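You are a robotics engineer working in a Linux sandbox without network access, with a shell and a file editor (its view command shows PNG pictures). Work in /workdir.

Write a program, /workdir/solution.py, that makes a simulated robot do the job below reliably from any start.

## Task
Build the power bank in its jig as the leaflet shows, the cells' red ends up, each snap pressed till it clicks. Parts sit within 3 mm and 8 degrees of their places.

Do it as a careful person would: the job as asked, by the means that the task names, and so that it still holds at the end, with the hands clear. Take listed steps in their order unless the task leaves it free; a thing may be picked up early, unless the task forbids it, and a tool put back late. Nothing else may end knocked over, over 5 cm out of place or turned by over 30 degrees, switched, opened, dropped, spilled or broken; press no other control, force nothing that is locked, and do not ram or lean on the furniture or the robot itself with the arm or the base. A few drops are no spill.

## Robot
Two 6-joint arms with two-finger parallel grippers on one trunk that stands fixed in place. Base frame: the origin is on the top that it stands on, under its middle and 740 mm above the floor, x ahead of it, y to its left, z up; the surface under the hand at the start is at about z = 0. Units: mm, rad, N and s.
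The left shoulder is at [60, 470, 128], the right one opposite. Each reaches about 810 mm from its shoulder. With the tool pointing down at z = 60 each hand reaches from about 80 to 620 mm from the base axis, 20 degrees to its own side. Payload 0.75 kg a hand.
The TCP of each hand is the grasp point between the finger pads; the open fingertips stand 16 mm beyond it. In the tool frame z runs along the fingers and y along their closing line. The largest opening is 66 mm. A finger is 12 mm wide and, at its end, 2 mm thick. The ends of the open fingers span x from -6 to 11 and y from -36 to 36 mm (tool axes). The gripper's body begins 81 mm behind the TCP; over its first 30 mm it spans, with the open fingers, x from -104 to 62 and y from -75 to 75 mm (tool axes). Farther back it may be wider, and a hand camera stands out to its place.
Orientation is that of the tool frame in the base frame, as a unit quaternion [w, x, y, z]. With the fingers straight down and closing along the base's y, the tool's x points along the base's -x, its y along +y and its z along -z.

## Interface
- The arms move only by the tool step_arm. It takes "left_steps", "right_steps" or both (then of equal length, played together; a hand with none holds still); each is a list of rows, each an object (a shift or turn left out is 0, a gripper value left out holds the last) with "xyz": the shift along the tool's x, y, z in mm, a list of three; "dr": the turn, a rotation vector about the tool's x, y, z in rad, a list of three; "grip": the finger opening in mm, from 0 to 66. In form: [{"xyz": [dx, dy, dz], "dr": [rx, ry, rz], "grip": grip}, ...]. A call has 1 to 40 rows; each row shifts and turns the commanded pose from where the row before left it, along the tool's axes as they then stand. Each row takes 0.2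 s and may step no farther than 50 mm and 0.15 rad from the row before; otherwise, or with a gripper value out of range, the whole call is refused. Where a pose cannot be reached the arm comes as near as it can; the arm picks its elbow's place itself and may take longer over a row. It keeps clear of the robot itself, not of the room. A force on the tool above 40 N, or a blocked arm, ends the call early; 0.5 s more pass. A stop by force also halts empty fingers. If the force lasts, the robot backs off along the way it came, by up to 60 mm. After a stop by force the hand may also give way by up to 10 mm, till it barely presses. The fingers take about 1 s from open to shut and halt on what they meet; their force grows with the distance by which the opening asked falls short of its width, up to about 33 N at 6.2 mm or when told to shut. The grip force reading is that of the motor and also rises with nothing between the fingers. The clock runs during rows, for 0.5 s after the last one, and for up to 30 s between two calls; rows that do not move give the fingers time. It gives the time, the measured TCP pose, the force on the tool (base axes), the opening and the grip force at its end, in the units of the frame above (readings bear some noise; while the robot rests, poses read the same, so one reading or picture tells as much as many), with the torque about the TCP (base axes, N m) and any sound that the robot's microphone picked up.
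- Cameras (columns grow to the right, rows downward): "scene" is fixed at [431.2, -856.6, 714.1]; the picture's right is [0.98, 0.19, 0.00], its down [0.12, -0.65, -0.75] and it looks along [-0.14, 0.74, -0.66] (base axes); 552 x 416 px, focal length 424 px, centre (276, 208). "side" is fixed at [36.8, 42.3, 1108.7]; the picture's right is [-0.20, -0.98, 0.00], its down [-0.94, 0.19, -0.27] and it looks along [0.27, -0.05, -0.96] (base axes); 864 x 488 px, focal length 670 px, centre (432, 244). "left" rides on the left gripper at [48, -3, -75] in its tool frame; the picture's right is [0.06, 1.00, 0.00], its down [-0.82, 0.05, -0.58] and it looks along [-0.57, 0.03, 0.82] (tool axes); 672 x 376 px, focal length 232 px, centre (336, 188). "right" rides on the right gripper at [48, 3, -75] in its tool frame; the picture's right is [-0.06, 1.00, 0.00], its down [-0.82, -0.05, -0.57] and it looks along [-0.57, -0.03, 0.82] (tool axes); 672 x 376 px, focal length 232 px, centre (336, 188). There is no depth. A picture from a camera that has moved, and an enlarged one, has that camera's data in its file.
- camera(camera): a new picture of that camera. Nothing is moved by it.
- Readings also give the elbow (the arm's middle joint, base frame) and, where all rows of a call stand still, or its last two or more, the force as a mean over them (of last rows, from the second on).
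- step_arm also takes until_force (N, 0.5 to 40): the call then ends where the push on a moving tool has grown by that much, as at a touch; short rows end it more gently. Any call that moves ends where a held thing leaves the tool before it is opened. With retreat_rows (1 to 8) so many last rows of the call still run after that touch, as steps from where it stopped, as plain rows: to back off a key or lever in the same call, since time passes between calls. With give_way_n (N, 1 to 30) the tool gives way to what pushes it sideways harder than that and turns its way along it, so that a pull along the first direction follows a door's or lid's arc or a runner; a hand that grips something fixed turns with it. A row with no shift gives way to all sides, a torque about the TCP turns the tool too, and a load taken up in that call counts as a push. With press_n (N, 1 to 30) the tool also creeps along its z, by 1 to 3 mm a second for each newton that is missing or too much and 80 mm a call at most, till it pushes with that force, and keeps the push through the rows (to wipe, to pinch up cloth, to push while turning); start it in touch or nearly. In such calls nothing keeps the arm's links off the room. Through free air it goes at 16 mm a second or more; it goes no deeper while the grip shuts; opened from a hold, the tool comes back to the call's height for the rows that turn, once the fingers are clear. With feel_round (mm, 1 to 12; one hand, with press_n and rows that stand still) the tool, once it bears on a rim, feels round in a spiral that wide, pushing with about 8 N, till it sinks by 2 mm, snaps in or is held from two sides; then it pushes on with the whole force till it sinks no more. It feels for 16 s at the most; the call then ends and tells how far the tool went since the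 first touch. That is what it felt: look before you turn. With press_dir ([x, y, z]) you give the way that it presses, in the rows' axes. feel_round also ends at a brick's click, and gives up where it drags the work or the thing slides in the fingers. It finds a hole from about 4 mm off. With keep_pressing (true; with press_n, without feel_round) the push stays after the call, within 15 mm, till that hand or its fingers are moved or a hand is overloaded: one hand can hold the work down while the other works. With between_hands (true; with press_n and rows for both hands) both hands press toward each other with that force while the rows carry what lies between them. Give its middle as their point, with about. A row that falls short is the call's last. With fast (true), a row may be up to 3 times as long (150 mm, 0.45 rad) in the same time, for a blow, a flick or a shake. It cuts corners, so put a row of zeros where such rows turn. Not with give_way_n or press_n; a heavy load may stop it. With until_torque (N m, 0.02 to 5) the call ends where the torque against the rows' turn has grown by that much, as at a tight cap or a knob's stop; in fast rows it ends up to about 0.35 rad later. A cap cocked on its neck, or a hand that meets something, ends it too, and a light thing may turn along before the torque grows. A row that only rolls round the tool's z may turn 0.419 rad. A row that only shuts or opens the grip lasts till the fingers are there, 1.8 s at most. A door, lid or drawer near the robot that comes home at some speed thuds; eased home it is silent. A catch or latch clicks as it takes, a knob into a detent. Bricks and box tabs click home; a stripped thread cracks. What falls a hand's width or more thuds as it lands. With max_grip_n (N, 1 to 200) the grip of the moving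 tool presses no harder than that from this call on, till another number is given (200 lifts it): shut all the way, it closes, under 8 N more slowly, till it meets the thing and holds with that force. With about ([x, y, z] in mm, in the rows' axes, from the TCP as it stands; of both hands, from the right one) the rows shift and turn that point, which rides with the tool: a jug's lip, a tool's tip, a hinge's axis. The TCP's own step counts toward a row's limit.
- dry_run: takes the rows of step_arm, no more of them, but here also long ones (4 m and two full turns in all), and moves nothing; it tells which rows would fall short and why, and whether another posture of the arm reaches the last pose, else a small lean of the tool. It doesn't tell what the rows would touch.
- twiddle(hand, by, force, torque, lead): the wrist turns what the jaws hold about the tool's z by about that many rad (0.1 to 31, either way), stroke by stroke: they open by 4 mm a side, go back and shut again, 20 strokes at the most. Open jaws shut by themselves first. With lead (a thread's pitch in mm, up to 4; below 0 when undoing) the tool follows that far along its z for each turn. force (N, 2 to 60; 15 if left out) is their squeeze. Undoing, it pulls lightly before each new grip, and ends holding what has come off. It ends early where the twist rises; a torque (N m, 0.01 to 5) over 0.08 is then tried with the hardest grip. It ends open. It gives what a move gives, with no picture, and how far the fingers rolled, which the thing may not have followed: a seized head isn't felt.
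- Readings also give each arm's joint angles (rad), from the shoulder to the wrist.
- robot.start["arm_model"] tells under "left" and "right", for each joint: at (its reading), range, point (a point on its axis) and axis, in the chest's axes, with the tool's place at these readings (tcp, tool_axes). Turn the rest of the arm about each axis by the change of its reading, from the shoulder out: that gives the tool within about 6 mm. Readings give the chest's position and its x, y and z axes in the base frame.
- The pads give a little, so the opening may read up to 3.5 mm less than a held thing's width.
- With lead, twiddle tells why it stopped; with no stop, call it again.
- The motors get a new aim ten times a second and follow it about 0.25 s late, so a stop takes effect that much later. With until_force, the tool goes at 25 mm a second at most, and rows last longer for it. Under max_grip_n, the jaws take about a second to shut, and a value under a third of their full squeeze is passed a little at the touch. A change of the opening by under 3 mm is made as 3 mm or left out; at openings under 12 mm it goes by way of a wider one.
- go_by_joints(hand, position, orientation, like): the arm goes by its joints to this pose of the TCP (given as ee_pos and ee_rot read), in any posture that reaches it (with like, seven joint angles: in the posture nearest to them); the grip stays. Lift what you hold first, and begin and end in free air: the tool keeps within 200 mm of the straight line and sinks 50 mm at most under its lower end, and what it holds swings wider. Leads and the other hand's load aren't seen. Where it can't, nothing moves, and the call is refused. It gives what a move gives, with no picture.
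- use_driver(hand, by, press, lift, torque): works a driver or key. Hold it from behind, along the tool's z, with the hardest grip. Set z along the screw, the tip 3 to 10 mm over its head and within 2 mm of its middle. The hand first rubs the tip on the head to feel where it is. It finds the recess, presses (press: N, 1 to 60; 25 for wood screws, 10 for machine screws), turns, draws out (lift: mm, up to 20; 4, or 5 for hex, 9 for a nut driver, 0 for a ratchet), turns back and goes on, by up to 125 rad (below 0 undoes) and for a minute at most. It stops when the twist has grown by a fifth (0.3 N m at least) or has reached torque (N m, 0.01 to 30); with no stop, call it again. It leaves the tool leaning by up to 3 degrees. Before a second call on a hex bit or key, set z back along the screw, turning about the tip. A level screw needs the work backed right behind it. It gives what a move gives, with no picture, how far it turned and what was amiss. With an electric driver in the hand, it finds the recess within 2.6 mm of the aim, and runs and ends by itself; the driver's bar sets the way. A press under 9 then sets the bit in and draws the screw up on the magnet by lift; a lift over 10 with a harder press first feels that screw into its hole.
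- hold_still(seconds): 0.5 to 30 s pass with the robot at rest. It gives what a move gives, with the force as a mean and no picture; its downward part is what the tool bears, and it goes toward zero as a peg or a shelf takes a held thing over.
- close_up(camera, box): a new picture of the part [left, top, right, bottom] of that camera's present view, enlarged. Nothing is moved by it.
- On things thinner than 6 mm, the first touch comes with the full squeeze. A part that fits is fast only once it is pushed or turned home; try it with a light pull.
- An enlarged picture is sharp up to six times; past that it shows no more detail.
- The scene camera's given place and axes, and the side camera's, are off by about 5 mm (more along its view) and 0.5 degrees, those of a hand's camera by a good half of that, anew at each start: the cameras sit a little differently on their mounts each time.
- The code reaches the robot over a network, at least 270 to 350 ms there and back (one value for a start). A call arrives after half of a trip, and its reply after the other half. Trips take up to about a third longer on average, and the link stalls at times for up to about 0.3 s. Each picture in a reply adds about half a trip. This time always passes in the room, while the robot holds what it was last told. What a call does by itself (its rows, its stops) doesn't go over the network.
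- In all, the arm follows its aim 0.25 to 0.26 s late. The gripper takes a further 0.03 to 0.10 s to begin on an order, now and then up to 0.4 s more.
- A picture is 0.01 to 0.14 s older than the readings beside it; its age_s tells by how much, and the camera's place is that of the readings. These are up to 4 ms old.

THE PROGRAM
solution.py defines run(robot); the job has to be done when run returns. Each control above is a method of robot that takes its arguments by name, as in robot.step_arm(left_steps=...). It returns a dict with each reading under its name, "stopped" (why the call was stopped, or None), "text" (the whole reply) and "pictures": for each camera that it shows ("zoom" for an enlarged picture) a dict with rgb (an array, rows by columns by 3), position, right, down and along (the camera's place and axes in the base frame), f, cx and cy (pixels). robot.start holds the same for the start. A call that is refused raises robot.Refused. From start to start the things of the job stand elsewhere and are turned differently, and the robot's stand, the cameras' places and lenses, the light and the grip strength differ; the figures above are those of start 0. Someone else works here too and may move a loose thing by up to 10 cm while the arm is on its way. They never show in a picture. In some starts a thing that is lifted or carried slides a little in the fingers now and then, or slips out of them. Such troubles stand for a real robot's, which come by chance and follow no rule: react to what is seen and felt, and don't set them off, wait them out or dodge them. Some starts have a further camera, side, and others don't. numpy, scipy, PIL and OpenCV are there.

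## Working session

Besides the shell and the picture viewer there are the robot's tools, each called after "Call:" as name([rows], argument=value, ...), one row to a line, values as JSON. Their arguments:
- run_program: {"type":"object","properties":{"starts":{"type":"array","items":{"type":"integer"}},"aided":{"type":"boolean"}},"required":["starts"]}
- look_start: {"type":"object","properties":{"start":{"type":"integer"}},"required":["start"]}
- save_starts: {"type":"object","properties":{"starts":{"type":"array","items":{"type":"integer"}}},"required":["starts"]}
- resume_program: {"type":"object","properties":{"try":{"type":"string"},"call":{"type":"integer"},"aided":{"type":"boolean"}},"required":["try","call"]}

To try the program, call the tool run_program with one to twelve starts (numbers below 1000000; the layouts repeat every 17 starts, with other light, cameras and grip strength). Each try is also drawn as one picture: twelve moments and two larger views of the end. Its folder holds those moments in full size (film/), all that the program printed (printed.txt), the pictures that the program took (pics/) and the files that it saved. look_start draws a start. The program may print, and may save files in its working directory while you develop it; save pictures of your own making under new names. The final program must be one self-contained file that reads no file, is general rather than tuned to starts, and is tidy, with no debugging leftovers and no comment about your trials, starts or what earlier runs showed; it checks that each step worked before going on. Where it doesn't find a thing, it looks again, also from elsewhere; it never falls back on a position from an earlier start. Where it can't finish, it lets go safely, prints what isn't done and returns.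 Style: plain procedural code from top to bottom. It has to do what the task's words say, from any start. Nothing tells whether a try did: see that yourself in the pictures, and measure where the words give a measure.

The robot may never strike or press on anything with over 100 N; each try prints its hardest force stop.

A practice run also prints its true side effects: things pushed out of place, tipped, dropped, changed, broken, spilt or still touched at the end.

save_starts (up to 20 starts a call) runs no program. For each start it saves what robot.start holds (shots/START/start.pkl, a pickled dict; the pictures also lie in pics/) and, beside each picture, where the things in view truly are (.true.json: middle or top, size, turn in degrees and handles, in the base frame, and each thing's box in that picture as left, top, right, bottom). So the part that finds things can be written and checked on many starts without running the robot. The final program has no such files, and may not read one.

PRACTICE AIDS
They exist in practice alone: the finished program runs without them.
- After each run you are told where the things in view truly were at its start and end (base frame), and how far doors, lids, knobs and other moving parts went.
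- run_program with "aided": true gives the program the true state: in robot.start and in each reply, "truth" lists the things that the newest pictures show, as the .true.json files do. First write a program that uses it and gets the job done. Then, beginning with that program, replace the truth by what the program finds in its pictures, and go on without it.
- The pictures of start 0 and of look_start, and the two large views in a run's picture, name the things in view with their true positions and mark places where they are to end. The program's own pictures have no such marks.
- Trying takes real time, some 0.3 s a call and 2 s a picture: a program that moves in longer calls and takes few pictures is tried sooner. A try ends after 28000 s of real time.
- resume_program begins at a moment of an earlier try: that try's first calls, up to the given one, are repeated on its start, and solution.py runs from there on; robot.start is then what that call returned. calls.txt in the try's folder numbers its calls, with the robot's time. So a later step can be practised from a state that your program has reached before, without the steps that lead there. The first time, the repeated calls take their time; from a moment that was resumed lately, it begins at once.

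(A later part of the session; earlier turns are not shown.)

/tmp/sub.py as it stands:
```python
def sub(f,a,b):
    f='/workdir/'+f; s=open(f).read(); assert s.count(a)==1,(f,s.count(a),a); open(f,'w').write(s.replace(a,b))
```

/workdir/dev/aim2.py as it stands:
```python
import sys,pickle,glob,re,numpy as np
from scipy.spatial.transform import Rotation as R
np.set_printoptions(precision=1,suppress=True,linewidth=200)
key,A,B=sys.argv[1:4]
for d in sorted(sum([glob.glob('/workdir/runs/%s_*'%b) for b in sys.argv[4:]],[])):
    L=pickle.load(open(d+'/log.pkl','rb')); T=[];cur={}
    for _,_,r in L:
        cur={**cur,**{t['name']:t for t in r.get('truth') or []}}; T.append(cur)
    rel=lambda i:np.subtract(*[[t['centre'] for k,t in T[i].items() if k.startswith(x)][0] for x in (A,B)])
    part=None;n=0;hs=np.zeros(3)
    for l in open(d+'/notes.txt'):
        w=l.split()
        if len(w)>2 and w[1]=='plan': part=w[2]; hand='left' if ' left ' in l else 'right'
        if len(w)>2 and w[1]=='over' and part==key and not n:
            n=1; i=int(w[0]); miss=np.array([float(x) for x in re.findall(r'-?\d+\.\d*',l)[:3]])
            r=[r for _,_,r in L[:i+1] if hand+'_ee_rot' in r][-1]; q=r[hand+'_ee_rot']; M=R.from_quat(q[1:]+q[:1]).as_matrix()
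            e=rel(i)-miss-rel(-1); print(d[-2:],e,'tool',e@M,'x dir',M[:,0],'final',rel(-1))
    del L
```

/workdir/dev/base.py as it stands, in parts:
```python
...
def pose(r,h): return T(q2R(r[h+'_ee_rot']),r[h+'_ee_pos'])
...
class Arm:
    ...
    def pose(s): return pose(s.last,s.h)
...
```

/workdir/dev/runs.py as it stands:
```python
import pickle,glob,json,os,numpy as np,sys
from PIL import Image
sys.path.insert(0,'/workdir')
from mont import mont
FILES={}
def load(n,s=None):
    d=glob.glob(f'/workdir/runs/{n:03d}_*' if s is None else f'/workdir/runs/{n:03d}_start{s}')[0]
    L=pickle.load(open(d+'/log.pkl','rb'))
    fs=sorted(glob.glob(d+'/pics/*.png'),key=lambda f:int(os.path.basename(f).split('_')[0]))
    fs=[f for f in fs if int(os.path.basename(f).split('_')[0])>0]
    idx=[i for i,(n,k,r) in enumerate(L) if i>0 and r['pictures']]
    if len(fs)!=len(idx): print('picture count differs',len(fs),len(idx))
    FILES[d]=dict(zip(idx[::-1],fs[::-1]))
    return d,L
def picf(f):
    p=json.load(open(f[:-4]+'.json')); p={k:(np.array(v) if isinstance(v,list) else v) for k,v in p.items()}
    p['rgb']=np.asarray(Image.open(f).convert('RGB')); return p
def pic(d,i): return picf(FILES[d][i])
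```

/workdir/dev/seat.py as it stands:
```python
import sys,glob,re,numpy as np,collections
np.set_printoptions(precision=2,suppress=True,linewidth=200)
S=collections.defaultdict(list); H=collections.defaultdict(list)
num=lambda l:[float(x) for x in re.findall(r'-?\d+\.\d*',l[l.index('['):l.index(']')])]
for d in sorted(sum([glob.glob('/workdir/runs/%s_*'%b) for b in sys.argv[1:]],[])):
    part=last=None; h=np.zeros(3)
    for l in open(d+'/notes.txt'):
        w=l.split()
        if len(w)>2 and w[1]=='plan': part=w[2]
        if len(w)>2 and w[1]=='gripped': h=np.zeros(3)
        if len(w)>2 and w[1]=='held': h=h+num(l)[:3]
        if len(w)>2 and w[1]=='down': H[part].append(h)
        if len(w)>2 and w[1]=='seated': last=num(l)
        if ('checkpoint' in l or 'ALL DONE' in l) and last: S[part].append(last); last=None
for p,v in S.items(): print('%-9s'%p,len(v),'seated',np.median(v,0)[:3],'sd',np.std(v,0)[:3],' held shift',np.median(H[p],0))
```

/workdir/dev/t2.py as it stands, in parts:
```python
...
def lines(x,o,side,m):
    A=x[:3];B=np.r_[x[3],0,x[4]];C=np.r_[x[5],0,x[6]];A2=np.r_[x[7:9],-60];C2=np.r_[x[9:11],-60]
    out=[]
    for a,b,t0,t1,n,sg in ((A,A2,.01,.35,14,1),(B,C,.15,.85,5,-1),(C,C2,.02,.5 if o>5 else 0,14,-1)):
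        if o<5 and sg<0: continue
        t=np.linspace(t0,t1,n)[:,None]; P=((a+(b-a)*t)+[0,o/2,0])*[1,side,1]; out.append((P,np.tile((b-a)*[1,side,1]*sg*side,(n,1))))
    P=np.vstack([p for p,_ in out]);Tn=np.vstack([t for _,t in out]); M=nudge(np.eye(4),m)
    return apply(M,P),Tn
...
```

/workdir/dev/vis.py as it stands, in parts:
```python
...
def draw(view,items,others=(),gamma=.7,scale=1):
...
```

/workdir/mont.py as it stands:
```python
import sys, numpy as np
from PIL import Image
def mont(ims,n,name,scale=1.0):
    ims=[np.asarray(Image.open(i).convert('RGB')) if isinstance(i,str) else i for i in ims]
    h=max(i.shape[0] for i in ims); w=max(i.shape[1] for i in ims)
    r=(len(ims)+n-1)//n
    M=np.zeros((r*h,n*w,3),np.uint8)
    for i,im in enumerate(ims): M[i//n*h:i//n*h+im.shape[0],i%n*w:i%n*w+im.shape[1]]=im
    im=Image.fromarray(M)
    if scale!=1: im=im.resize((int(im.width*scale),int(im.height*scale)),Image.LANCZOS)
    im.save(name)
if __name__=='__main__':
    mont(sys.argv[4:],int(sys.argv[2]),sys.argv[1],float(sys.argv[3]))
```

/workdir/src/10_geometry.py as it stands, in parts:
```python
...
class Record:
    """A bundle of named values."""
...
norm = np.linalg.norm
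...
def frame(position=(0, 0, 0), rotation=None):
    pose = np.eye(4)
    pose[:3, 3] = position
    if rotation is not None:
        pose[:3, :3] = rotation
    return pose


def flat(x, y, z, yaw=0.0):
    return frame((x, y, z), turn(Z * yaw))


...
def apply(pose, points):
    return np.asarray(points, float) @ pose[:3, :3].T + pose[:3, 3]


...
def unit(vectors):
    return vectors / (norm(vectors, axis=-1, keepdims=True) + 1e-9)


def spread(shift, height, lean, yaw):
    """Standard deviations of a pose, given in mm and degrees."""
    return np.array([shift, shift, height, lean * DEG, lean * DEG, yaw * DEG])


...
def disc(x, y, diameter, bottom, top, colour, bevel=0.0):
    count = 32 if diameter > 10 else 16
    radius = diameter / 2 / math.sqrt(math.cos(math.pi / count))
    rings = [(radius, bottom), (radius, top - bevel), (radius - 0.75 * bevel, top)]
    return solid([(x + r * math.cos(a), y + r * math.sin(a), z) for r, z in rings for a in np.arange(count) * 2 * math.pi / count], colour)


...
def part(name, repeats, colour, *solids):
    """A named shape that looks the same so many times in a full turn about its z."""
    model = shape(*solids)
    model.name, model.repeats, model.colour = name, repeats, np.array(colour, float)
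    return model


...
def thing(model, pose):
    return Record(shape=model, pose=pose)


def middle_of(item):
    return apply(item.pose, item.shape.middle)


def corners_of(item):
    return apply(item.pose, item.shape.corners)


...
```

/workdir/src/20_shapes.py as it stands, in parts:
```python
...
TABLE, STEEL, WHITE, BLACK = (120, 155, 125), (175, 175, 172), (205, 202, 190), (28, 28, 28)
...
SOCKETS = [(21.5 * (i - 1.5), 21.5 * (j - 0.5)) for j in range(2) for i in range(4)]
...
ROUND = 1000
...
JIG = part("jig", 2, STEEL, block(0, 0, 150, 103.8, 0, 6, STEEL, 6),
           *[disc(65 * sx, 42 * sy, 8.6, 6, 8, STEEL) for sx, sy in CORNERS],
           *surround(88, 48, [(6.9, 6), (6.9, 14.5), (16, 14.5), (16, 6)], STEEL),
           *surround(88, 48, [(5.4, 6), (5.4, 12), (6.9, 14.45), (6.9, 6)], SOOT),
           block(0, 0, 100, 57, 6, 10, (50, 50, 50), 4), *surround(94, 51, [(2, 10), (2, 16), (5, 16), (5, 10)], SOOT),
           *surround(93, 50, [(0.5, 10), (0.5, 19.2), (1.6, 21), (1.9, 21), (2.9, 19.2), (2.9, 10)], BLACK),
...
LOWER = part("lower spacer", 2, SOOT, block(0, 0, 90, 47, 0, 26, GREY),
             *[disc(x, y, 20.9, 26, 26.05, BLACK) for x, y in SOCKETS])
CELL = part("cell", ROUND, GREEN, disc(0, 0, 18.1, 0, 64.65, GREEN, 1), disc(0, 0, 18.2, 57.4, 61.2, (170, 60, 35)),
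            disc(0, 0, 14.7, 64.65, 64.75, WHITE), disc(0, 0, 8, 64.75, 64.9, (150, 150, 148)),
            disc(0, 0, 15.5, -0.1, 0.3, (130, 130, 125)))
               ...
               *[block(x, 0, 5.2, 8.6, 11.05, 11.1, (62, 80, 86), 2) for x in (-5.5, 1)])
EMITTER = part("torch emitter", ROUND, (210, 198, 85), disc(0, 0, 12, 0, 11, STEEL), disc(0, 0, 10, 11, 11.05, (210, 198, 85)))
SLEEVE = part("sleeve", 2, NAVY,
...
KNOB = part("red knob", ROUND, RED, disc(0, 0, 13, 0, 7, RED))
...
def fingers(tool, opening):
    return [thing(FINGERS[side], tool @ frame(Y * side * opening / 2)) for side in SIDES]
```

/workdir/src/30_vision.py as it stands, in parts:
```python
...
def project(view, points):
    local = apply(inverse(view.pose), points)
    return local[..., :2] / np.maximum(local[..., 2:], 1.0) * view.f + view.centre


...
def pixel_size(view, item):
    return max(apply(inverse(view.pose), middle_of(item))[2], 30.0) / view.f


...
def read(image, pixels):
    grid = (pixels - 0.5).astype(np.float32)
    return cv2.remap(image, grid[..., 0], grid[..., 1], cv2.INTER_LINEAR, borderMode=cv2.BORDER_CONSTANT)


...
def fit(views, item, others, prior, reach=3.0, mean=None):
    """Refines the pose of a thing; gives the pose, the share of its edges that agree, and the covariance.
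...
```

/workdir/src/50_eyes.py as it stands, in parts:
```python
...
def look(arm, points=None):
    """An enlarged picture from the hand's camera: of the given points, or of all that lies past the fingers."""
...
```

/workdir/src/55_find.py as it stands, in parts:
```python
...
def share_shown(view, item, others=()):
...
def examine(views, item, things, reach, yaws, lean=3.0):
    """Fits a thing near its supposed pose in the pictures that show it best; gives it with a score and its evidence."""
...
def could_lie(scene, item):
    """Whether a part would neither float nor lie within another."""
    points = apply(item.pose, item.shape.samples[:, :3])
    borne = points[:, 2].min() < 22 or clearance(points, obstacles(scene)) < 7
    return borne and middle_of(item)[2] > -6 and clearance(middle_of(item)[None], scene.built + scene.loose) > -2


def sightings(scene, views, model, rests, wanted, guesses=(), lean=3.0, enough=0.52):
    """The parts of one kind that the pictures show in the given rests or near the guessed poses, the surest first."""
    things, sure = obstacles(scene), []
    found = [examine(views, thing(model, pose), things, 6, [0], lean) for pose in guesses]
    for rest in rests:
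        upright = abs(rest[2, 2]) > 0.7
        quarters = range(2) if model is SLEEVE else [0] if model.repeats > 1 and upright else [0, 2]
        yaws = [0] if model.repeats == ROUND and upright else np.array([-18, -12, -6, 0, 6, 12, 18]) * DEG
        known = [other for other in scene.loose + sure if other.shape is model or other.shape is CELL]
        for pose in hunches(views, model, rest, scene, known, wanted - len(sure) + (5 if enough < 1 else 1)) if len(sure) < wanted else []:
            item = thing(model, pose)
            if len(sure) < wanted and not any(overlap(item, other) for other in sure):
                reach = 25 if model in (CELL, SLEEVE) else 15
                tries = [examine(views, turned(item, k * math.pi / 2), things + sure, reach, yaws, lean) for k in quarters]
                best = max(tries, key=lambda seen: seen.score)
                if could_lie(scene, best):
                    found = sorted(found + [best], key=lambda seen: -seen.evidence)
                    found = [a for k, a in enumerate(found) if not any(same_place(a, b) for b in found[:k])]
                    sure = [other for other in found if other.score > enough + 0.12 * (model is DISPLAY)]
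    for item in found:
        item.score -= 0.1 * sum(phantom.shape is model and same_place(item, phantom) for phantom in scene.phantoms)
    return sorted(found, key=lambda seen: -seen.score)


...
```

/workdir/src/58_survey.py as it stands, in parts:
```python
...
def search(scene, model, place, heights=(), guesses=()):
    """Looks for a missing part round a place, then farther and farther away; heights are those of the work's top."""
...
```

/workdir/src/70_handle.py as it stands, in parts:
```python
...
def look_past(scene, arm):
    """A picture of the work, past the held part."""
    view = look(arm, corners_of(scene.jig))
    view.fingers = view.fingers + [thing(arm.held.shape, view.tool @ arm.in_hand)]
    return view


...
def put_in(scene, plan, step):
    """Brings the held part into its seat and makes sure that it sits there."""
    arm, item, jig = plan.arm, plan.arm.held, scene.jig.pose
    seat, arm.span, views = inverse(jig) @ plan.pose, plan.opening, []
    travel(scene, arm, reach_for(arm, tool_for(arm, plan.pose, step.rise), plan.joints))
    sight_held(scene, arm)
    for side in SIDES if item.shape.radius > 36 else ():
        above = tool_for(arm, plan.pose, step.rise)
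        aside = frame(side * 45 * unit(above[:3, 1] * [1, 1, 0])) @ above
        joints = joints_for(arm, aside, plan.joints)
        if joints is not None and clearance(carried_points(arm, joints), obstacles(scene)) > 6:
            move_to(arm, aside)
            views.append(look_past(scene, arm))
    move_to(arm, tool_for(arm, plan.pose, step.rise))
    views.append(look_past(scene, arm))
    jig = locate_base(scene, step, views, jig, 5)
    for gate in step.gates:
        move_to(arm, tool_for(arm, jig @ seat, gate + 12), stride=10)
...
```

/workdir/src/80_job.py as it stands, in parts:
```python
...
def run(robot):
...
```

View /workdir/view/a.png

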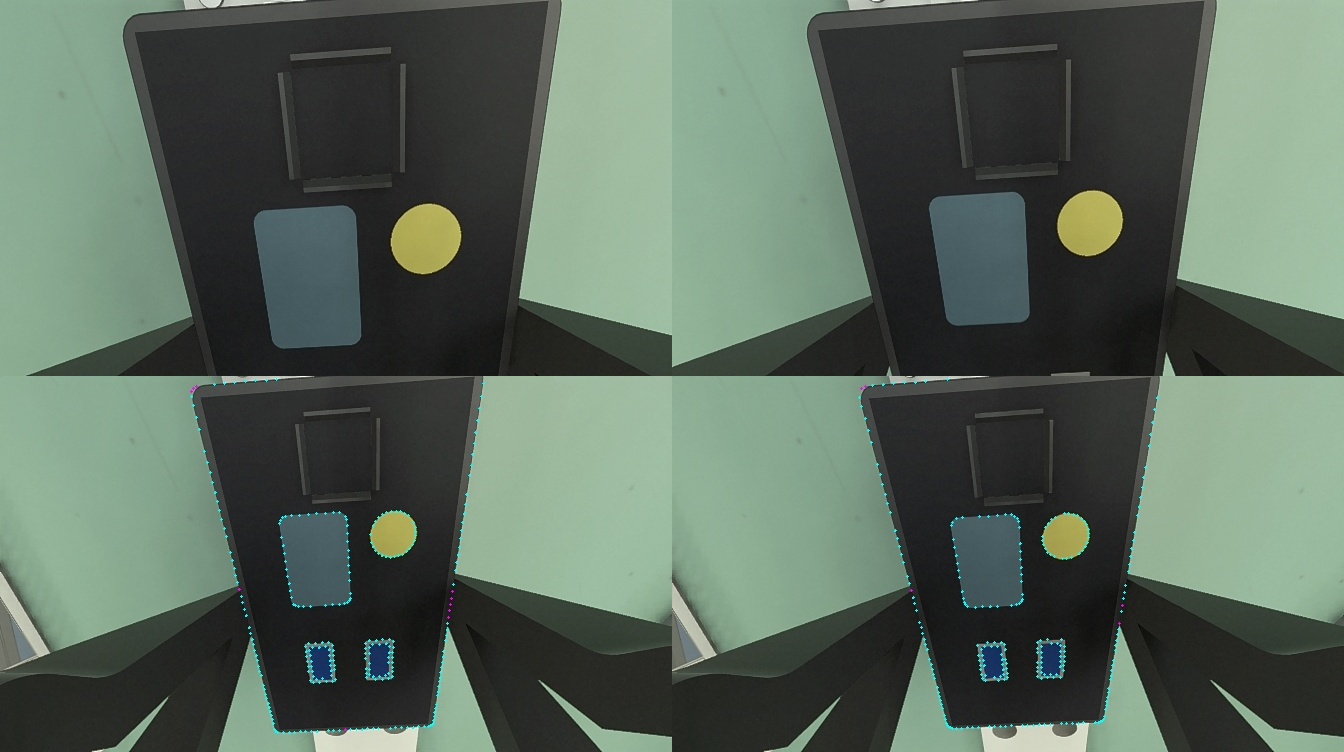

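```bash
cd /workdir && cat > dev/side.py <<'E'
import sys; sys.path.insert(0,'/workdir/dev')
from runs import *
import re
fs=[]
for b,s in ((26,64),(26,73),(25,57)):
    d,L=load(b,s); lines=open(d+'/notes.txt').read().split('\n')
    k=[i for i,l in enumerate(lines) if 'plan top cap' in l][1]
    n=int([l for l in lines[k:] if ' base ' in l][0].split()[0])
    c=[i for i in sorted(FILES[d]) if i<n][-2:]; fs+=[FILES[d][i] for i in c]; del L
print(fs)
import subprocess; subprocess.run(['python3','mont.py','view/a.png','2','1']+fs)
E
python3 dev/side.py
```

```text
['/workdir/runs/026_start64/pics/636_zoom.png', '/workdir/runs/026_start64/pics/638_zoom.png', '/workdir/runs/026_start73/pics/781_zoom.png', '/workdir/runs/026_start73/pics/783_zoom.png', '/workdir/runs/025_start57/pics/655_zoom.png', '/workdir/runs/025_start57/pics/657_zoom.png']
```

View /workdir/view/a.png

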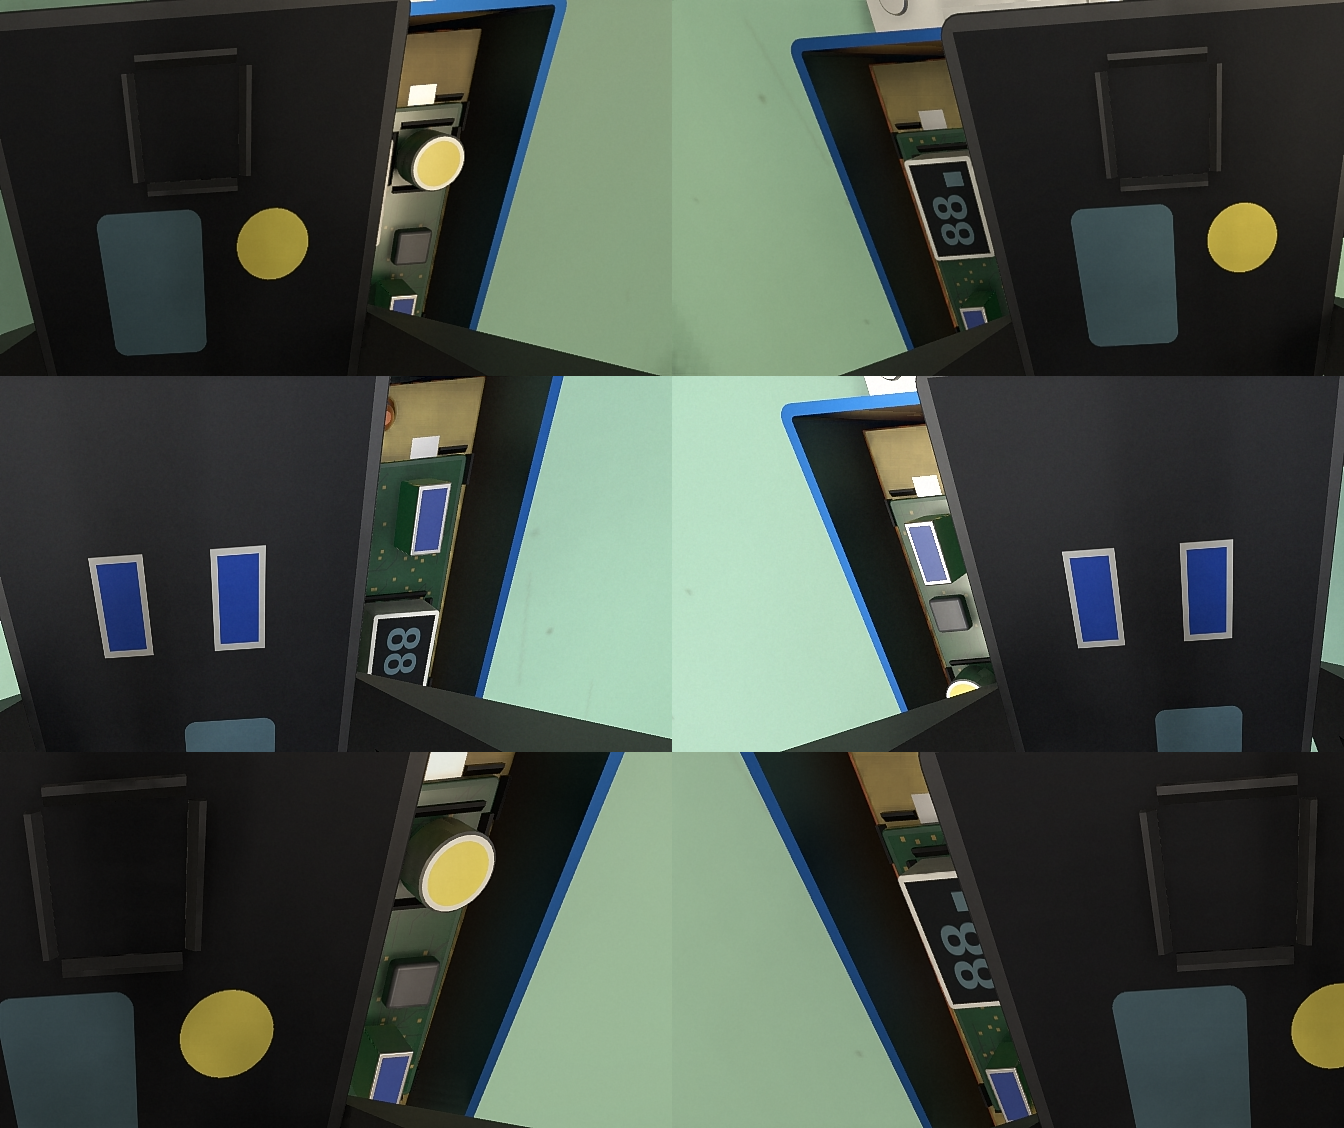

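```bash
cd /workdir && python3 dev/aim.py 025 026; python3 dev/seat.py 2>&1 | head -14; python3 dev/aim2.py torch torch charging 025 026 | cut -c1-110; awk '/plan torch/{f=1} f' runs/026_start64/notes.txt | cut -c1-130 | head -16
```

```text
lower [22  3]
cell [191   1]
upper [25] mean [-0.1 -0. ] sd [0.5 0.5] x: [-1.5 -0.9  0.6  0.9]
contact [24] mean [-0.1 -0.1] sd [0.6 0.6] x: [-1.6 -1.1  0.8  0.8]
charging [21  3] mean [ 0.1 -0. ] sd [0.6 0.3] x: [-1.1 -0.9  0.9  1.3]
torch [17  8] mean [1.1 0.1] sd [0.7 0.6] x: [-0.2  0.1  2.2  2.3]
charge [19  4] mean [-0.1 -0.1] sd [0.5 0.4] x: [-1.3 -0.8  0.7  0.9]
sleeve [ 0 18  3  1  1 11] mean [ 0.4 -0.4] sd [1.6 1.2] x: [-5.  -1.1  2.4  6.4]
top [16  5  2] mean [0.1 0.1] sd [1.1 0.6] x: [-2.4 -1.1  2.3  2.4]
red [21  2]
51 [ 0.1 -1.3  4.3] tool [ 1.1 -0.6 -4.3] x dir [-0.6 -0.8  0. ] final [-12. -19.   0.]
52 [-1.  -1.5  4.7] tool [ 1.7  0.1 -4.7] x dir [-0.5 -0.9 -0. ] final [-12. -19.   0.]
53 [-0.5 -1.4  3.9] tool [ 0.3 -0.5 -4.1] x dir [-0.7 -0.7 -0.3] final [-12. -19.   1.]
54 [-0.8 -0.6  4. ] tool [ 0.8  0.8 -4. ] x dir [-0.3 -1.  -0. ] final [-12. -19.   0.]
55 [-3.7 -1.7  8.1] tool [-0.1  2.5 -8.7] x dir [-0.5 -0.8 -0.4] final [-10. -19.  -5.]
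56 [-0.5 -0.4  4.5] tool [ 0.4  0.2 -4.5] x dir [-0.4 -0.9 -0.1] final [-12. -19.   0.]
57 [-1.8 -0.6  6. ] tool [ 1.4  1.4 -6. ] x dir [-0.5 -0.9  0. ] final [-11. -20.   0.]
58 [-0.4 -1.3  4.6] tool [ 1.2  0.  -4.6] x dir [-0.2 -1.  -0. ] final [-11. -19.   0.]
59 [ 1.1  2.  11.6] tool [ 7.8 -0.9 -8.9] x dir [0.6 0.6 0.5] final [-12. -19.   0.]
60 [ 0.  -1.6  3.9] tool [ 0.4 -0.8 -4.1] x dir [-0.5 -0.8 -0.2] final [-12. -19.   0.]
61 [ 0.1 -0.7  3.3] tool [ 0.4 -0.4 -3.3] x dir [-0.5 -0.9 -0.1] final [-12. -19.   0.]
63 [ 1.  -0.9  3.6] tool [ 0.5 -1.4 -3.5] x dir [-0.4 -0.9  0. ] final [-12. -19.   0.]
62 [-0.5 -1.3  3.3] tool [ 1.3 -0.1 -3.3] x dir [-0.4 -0.9 -0. ] final [-12. -19.   0.]
64 [-1.3 -1.8  5.4] tool [ 2.1  0.  -5.4] x dir [-0.4 -0.9 -0. ] final [-12. -19.   0.]
65 [ 0.  -1.   7.5] tool [ 2.7 -0.9 -7. ] x dir [-0.9 -0.4  0.3] final [-12. -19.   0.]
66 [-1.  -1.8  3.4] tool [ 0.5  0.4 -3.9] x dir [-0.3 -0.9 -0.4] final [-12. -19.   0.]
70 [-1.3 -0.7  4.3] tool [ 0.2  0.8 -4.5] x dir [-0.5 -0.8 -0.2] final [-12. -19.   0.]
72 [-0.1 -0.6  1.7] tool [-0.2 -0.  -1.8] x dir [-0.2 -0.9 -0.4] final [-12. -19.   0.]
73 [-0.2  0.5  4.6] tool [-0.6  0.3 -4.6] x dir [-0.5 -0.9 -0. ] final [-12. -20.   0.]
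74 [ 0.1 -1.1  3.9] tool [ 0.9 -0.5 -3.9] x dir [-0.5 -0.9  0. ] final [-12. -19.   0.]
75 [ 0.  -0.9  4.5] tool [ 0.8 -0.4 -4.5] x dir [-0.2 -1.  -0. ] final [-13. -18.   0.]
76 [-0.3  0.4  3.5] tool [-0.3  0.5 -3.5] x dir [-0.5 -0.9 -0. ] final [-12. -19.   0.]
77 [-0.1 -1.1  2.7] tool [ 0.4 -0.4 -2.9] x dir [-0.5 -0.8 -0.2] final [-12. -19.   0.]
78 [-1.  -1.8  5.3] tool [ 1.9  0.1 -5.4] x dir [-0.5 -0.9 -0. ] final [-12. -18.   0.]
428 plan torch emitter right 18.88 seat [0, 0] 1 61
431 sight torch emitter 0.71 0.75 [ 0.7 -0.6 -1.6  0.4  0.1 -0. ] #112
431 flips [11.   1.9]
433 sight torch emitter 0.62 0.68 [ 0.3  0.2 -0.9  0.  -0.1 -0.1] #113
436 gripped 10.60 12 [-0.4 -0.2 -0.9] 32.80
438 held torch emitter 0.79 28.16 [-0.4  0.   1.1  0.   0.1 -0. ] 9.12 #114
438 plan torch emitter right 17.35 seat [0] 1 61
440 held torch emitter 0.87 45.50 [ 0.2  0.1 -0.3  0.2  0.1  0. ] 8.00 #115
442 base 0.86 205.34 [-0.  -0.3  0.3  0.3 -0.3 -0.3] [ 0.  -0.   0.1 -0.  -0.  -0.2] #116
445 held torch emitter 0.88 46.32 [ 0.  -0.   0.   0.2  0.1  0. ] 8.33 #117
446 base 0.80 316.72 [-0.1  0.1  0.   0.1 -0.   0.2] [-0.1  0.   0.7  0.  -0.  -0. ] #118
447 over [ 0.3 -0.2  3.6] [1.0, 1.1, -0.1]
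448 sunk [-0.3 -0.8 -3.2] [-0.7, -2.3, 1.1] None
448 down [-0.3 -0.8 -1.2] [-0.7, -2.3, 1.1]
448 pressed [-0.3 -0.8 -1.2] 0
451 base 0.94 301.72 [ 0.3 -0.1 -1.4  0.6 -0.8  0.2] [-0.1 -0.1  0.1 -0.   0.   0.1] #119
```

```bash
cd /workdir && cat > dev/z.py <<'E'
import sys,pickle,cv2,numpy as np
exec(open('/workdir/dev/vis.py').read())
def loadv(run,k):
    p=pickle.load(open('/workdir/runs/%s/v/%d.pkl'%(run,k),'rb'))
    v=Record(rgb=cv2.imdecode(p['jpg'],1),pose=p['pose'],f=p['f'],centre=p['centre'],tool=p['tool'],opening=p['opening'],fingers=fingers(p['tool'],p['opening']))
    return v,p['items']
def pick(batch,pat,nth=0):
    import re
    for d in sorted(glob.glob('/workdir/runs/%s_*'%batch)):
        L=[l for l in open(d+'/notes.txt') if re.search(pat,l) and '#' in l]
        if len(L)>nth: yield d.split('/')[-1],int(L[nth].split('#')[1])
E
python3 - <<'E'
exec(open('/workdir/dev/z.py').read())
ims=[]
for pat,m,n in (('held torch',EMITTER,1),('held red',KNOB,1)):
  for run,k in list(pick('026',pat,n))[:4]:
    v,it=loadv(run,k); c=project(v,apply(it[0][1],m.middle)); h=int(11/pixel_size(v,thing(m,it[0][1])))
    for im in ((255*(v.rgb/255)**.7).astype(np.uint8),draw(v,[thing(m,it[0][1])])):
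        ims.append(cv2.resize(cv2.getRectSubPix(im,(2*h,2*h),tuple(map(float,c))),(330,330),interpolation=cv2.INTER_CUBIC))
cv2.imwrite('/workdir/view/a.png',np.vstack([np.hstack(ims[i:i+4]) for i in range(0,16,4)])[...,::-1])
E
```

```text
(no output)
```

View /workdir/view/a.png

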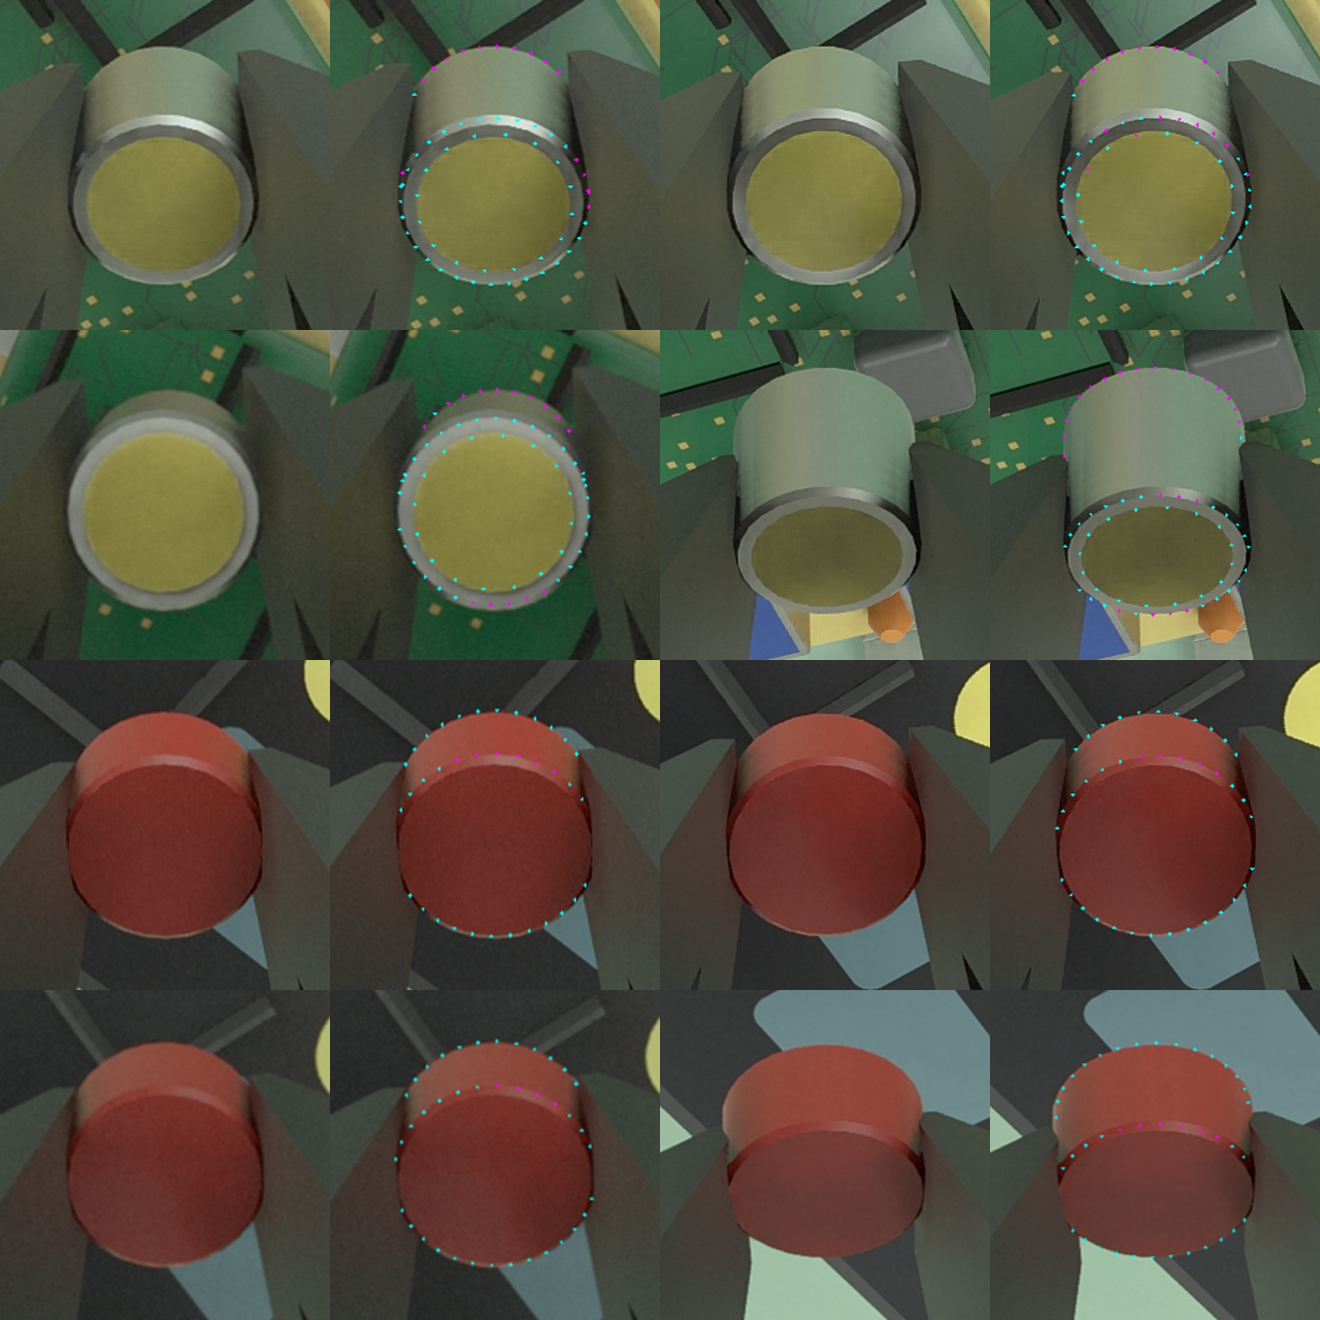

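```bash
cd /workdir && grep -n -A9 "^def disc" src/10_geometry.py; cat dev/sub.py; python3 - <<'E'
exec(open('/workdir/dev/z.py').read())
for name,m in (('old',EMITTER),('9.6',part("e",ROUND,(210,198,85),disc(0,0,12,0,11,STEEL),disc(0,0,9.6,11,11.05,(210,198,85)))),('9.6c',part("e",ROUND,(210,198,85),disc(0,0,12,0,11,STEEL,.4),disc(0,0,9.6,11,11.05,(210,198,85))))):
    D=[];Q=[]
    for run,k in pick('026','held torch',1):
        v,it=loadv(run,k); r=fit([v],thing(m,it[0][1]),[],spread(3,3,2,2),1.2); r=fit([v],thing(m,r.pose),[],spread(3,3,2,2),1.2)
        D.append((r.pose[:3,3]-it[0][1][:3,3])@v.tool[:3,:3]); Q.append(r.quality)
    print(name,np.mean(D,0),np.std(D,0),np.mean(Q))
E
```

```text
133:def disc(x, y, diameter, bottom, top, colour, bevel=0.0):
134-    count = 32 if diameter > 10 else 16
135-    radius = diameter / 2 / math.sqrt(math.cos(math.pi / count))
136-    rings = [(radius, bottom), (radius, top - bevel), (radius - 0.75 * bevel, top)]
137-    return solid([(x + r * math.cos(a), y + r * math.sin(a), z) for r, z in rings for a in np.arange(count) * 2 * math.pi / count], colour)
138-
139-
140-def wall(x, y, heading, length, section, colour):
141-    """A straight wall that lies from (x, y) toward the heading, with a section of (distance, height) points."""
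142-    return solid(apply(flat(x, y, 0, heading * DEG), [(d, s * length / 2, z) for d, z in section for s in (-1, 1)]), colour)
def sub(f,a,b):
    f='/workdir/'+f; s=open(f).read(); assert s.count(a)==1,(f,s.count(a),a); open(f,'w').write(s.replace(a,b))
old [-1.19 -0.14  1.79] [0.54 0.15 0.94] 0.7202998125102016
9.6 [-0.75 -0.11  0.95] [0.5  0.14 0.8 ] 0.7200252162709083
9.6c [-0.44 -0.04  0.16] [0.69 0.15 0.94] 0.7455800395553672
```

```bash
cd /workdir && python3 - <<'E'
exec(open('/workdir/dev/z.py').read())
import re
res=[]
for d in sorted(glob.glob('/workdir/runs/026_*')):
    L=open(d+'/notes.txt').read().split('\n'); k=[i for i,l in enumerate(L) if 'plan charge d' in l][0]
    e=[i for i,l in enumerate(L) if i>k and ' seated ' in l][0]
    for l in [l for l in L[k:e] if ' base ' in l][-2:]:
        v,it=loadv(d.split('/')[-1],int(l.split('#')[1])); jig=it[0][1]
        c=jig@flat(19,-12,94.5,0)
        g=np.arange(-8,8.01,.05); P=np.stack(np.meshgrid(g,g),-1); P=np.concatenate([P,0*P[...,:1]],-1)
        im=read(v.rgb,project(v,apply(c,P.reshape(-1,3))).reshape(len(g),len(g),2)).astype(float)
        y=(im[...,0]-im[...,2])/(im.sum(-1)/3+20); n,lab=cv2.connectedComponents(np.uint8(y>.5*np.median(y[140:180,140:180])))
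        m=lab==lab[160,160]
        if lab[160,160] and 55<m.sum()*.0025<90: res.append([2*math.sqrt(m.sum()*.0025/math.pi),*P[m][:,:2].mean(0)])
res=np.array(res); print(len(res),np.median(res,0),res.std(0))
E
```

```text
22 [ 9.79 -0.02  0.16] [0.08 0.15 0.25]
```

```bash
cd /workdir && cat > /tmp/m.py <<'E'
import sys,re,numpy as np
A=np.array([[float(x) for x in re.findall(r'-?\d+\.\d*',l)] for l in sys.stdin]); print(np.median(A[:,:6],0))
E
python3 dev/aim2.py charge "charge d" charging 025 026 | python3 /tmp/m.py; python3 dev/aim2.py torch torch charging 025 026 | python3 /tmp/m.py;  python3 dev/aim2.py charging charging contact 025 026 | python3 /tmp/m.py; python3 - <<'E'
exec(open('/workdir/dev/z.py').read())
def em(D,b,y): return part("e",ROUND,(210,198,85),disc(0,0,D,0,11,STEEL,b),disc(0,0,y,11,11.05,(210,198,85)))
for a in ((12,0,10),(12,.4,9.6),(12,.6,9.6),(11.8,.5,9.6),(12,.5,9.4)):
    m=em(*a);out=[]
    for pat,n in (('held torch',1),('sight torch',1)):
      D=[];Q=[]
      for run,k in pick('026',pat,n):
        v,it=loadv(run,k); r=fit([v],thing(m,it[0][1]),[],spread(3,3,.3,2),1.2); r=fit([v],thing(m,r.pose),[],spread(3,3,.3,2),1.2)
        D.append((r.pose[:3,3]-it[0][1][:3,3])@v.tool[:3,:3]); Q.append(r.quality)
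      out+=[np.median(D,0),np.std(D,0),np.mean(Q).round(2)]
    print(a,*out)
E
```

```text
[ 0.1  0.2  2.5 -0.3  0.1 -2.4]
[-0.35 -1.05  4.3   0.65  0.   -4.4 ]
[-0.2  -0.05  2.   -0.2   0.1  -1.95]
(12, 0, 10) [-1.   -0.06  1.76] [0.55 0.13 0.88] 0.72 [-0.51 -0.02  1.38] [0.85 0.15 1.94] 0.66
(12, 0.4, 9.6) [-0.52 -0.07  0.32] [0.77 0.13 0.99] 0.76 [ 0.61  0.01 -0.11] [0.41 0.09 1.35] 0.65
(12, 0.6, 9.6) [-0.72 -0.03  0.43] [0.84 0.1  1.08] 0.71 [ 0.45  0.01 -1.02] [0.71 0.13 1.5 ] 0.63
(11.8, 0.5, 9.6) [-0.76 -0.03  0.41] [0.85 0.11 1.16] 0.73 [ 0.83  0.03 -1.25] [0.52 0.08 1.24] 0.62
(12, 0.5, 9.4) [-0.84 -0.04  0.7 ] [0.83 0.07 1.05] 0.67 [ 0.77  0.02 -0.95] [0.5  0.14 1.52] 0.63
```

```bash
cd /workdir && python3 - <<'E'
exec(open('/workdir/dev/sub.py').read())
sub('src/20_shapes.py','disc(0, 0, 12, 0, 11, STEEL), disc(0, 0, 10, 11, 11.05, (210, 198, 85)))','disc(0, 0, 11.9, 0, 11, STEEL, 0.5), disc(0, 0, 9.6, 11, 11.05, (210, 198, 85)))')
sub('src/55_find.py','''    found = [examine(views, thing(model, pose), things, 6, [0], lean) for pose in guesses]
''','''    found = [examine(views, thing(model, pose), things, 6, [0], lean) for pose in guesses]
    found = [item for item in found if could_lie(scene, item)]
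''')
sub('src/70_handle.py','''    view = look(arm, corners_of(scene.jig))
    view.fingers = view.fingers + [thing(arm''','''    view = look(arm, np.vstack([corners_of(item) for item in [scene.jig] + scene.built]))
    view.fingers = view.fingers + [thing(arm''')
sub('src/70_handle.py','''        aside = frame(side * 45 * unit(above[:3, 1] * [1, 1, 0])) @ above
''','''        aside = frame(unit(above[:3, :2].T * [1, 1, 0]).T @ (22, 50 * side)) @ above
''')
E
grep -n "def unit" -A4 src/10_geometry.py; cat src/52_calibrate.py | head -70
```

```text
90:def unit(vectors):
91-    return vectors / (norm(vectors, axis=-1, keepdims=True) + 1e-9)
92-
93-
94-def spread(shift, height, lean, yaw):

# ---------------------------------------------------------------- calibrating the arms against the jig

def fit_mount(arm, views):
    """Finds where the camera sits on the hand, from the fingertips in its pictures."""
    wedges = shape(*[solid((np.array(WEDGE) + Y * views[0].opening / 2) * [1, side, 1], (30, 35, 30), 1.0) for side in SIDES])
    wedges.samples = wedges.samples[wedges.samples[:, 2] > -8]
    own = [Record(**{**vars(view), "pose": arm.mount, "fingers": []}) for view in views[:4]]
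    pose = np.eye(4)
    for reach in (6.0, 2.0):
        result = fit(own, thing(wedges, pose), [], np.r_[4, 4, 4, 0.01 * DEG, 0.01 * DEG, 0.2 * DEG], reach, np.eye(4))
        pose = result.pose
    arm.mount = arm.first_mount = inverse(pose) @ arm.mount
    for view in views:
        place_view(view)


def fit_jig(view, pose, reach):
    """Fits the jig in one picture, without relying on how the camera is turned."""
    step = max(1.0, reach / 10)
    pose = coarse_search([view], thing(JIG, pose), [], reach, np.array([0] if reach < 10 else [-6, -3, 0, 3, 6]) * DEG, step)
    for span in (3 * step, 2.0):
        result = fit([view], thing(JIG, pose), [], spread(20, 20, 5, 5), span)
        pose = result.pose
    result.view = view
    result.score = result.quality * min(result.support / 150, 1) * math.sqrt(colour_match(view, thing(JIG, pose), []))
    return result


def note_jig(scene, result):
    """Notes in a picture where the jig lies in the camera's axes."""
    view = result.view
    lever = np.eye(6)
    lever[:3, 3:] = np.cross(np.eye(3), result.pose[:3, 3] - view.pose[:3, 3]).T
    noise = 4 * result.covariance + lever @ np.diag(spread(0.3, 0.3, 0.1, 0.1) ** 2) @ lever.T
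    scene.sights.append(Record(arm=view.arm, joints=view.joints, jig=inverse(view.pose) @ result.pose,
                               trust=np.linalg.inv(np.linalg.cholesky(noise))))


def adjust(scene):
    """Solves for the errors of the joints and of the mounts that make all pictures of the jig agree."""
    arms, seen, jig = scene.arms, scene.sights, scene.jig.pose
    doubt = np.r_[[2.5 * DEG] * 6, 0.6, 0.6, 0.6, [0.35 * DEG] * 2]

    def settle(values):
        for arm, own in zip(arms, values[3:].reshape(len(arms), -1)):
            arm.errors, arm.offsets, arm.flange = own, own[:6], frame(own[6:9])
            arm.mount = frame(TIP, turn(np.r_[own[9:], 0])) @ frame(-TIP) @ arm.first_mount
        return flat(values[0], values[1], 0, values[2])

    def misses(values):
        pose = settle(values)
        return np.concatenate([view.trust @ difference(tool_at(view.arm, view.joints) @ view.arm.mount @ view.jig, pose)
                               for view in seen] + [arm.errors / doubt for arm in arms])

    first = np.concatenate([[jig[0, 3], jig[1, 3], yaw_of(jig)]] + [arm.errors for arm in arms])
    scale = np.r_[5, 5, 0.02, np.tile(doubt, len(arms))]
    scene.jig.pose = settle(least_squares(misses, first, loss="soft_l1", f_scale=2.0, x_scale=scale, xtol=1e-4, ftol=1e-3).x)


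def spot_jig(views):
    """The best fit of the jig in pictures from an arm that is not calibrated yet."""
    results = []
    for view in views:
        plan, low = colour_plan([view], SOOT, 14)
        for pose in patches(plan, 1, low, np.array([0, 0, 95, 54]), np.array([0, 0, 135, 90]), np.arange(-180, 0, 8) * DEG, 3):
            results.append(fit_jig(view, pose, 20))
    return sorted(results, key=lambda result: -result.score)
```

```bash
cd /workdir && cat > dev/rc.py <<'E'
exec(open('/workdir/dev/z.py').read())
def note(*a,**k): pass
full=[];empty=[]
for d in sorted(glob.glob('/workdir/runs/026_*'))[:11]:
    L=open(d+'/notes.txt').read().split('\n')
    for step in (6,8,9):
        k=[i for i,l in enumerate(L) if 'checkpoint step %d '%step in l][0]
        l=[l for l in L[:k] if ' base ' in l][-1]
        v,it=loadv(d.split('/')[-1],int(l.split('#')[1])); jig=it[0][1]
        cells=[thing(CELL,jig@flat(x,y,10,0)) for x,y in SOCKETS]; things=cells+[thing(JIG,jig),thing(LOWER,jig@flat(0,0,10,0))]
        for j,c in enumerate(cells):
            if share_shown(v,c)>.9:
                s=examine([v],c,things,3,[0]); (full if j<step-1 else empty).append((round(s.score,2),round(norm(middle_of(s)-middle_of(c)),1)))
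print(len(full),sorted(full)[:10],sorted(full,key=lambda x:x[1])[-5:]); print(len(empty),sorted(empty)[-10:])
E
OPENBLAS_NUM_THREADS=1 python3 dev/rc.py | sed 's/np.float64//g'
```

```text
141 [((0.0), (0.0)), ((0.0), (3.2)), ((0.63), (1.2)), ((0.66), (0.5)), ((0.67), (0.1)), ((0.67), (0.5)), ((0.69), (0.9)), ((0.69), (1.2)), ((0.69), (1.6)), ((0.7), (0.9))] [((0.0), (3.2)), ((0.74), (3.4)), ((0.87), (3.7)), ((0.84), (3.8)), ((0.7), (4.6))]
32 [((0.04), (3.4)), ((0.04), (5.2)), ((0.04), (5.8)), ((0.05), (1.0)), ((0.05), (3.2)), ((0.05), (3.8)), ((0.06), (2.3)), ((0.06), (2.5)), ((0.08), (4.8)), ((0.1), (2.2))]
```

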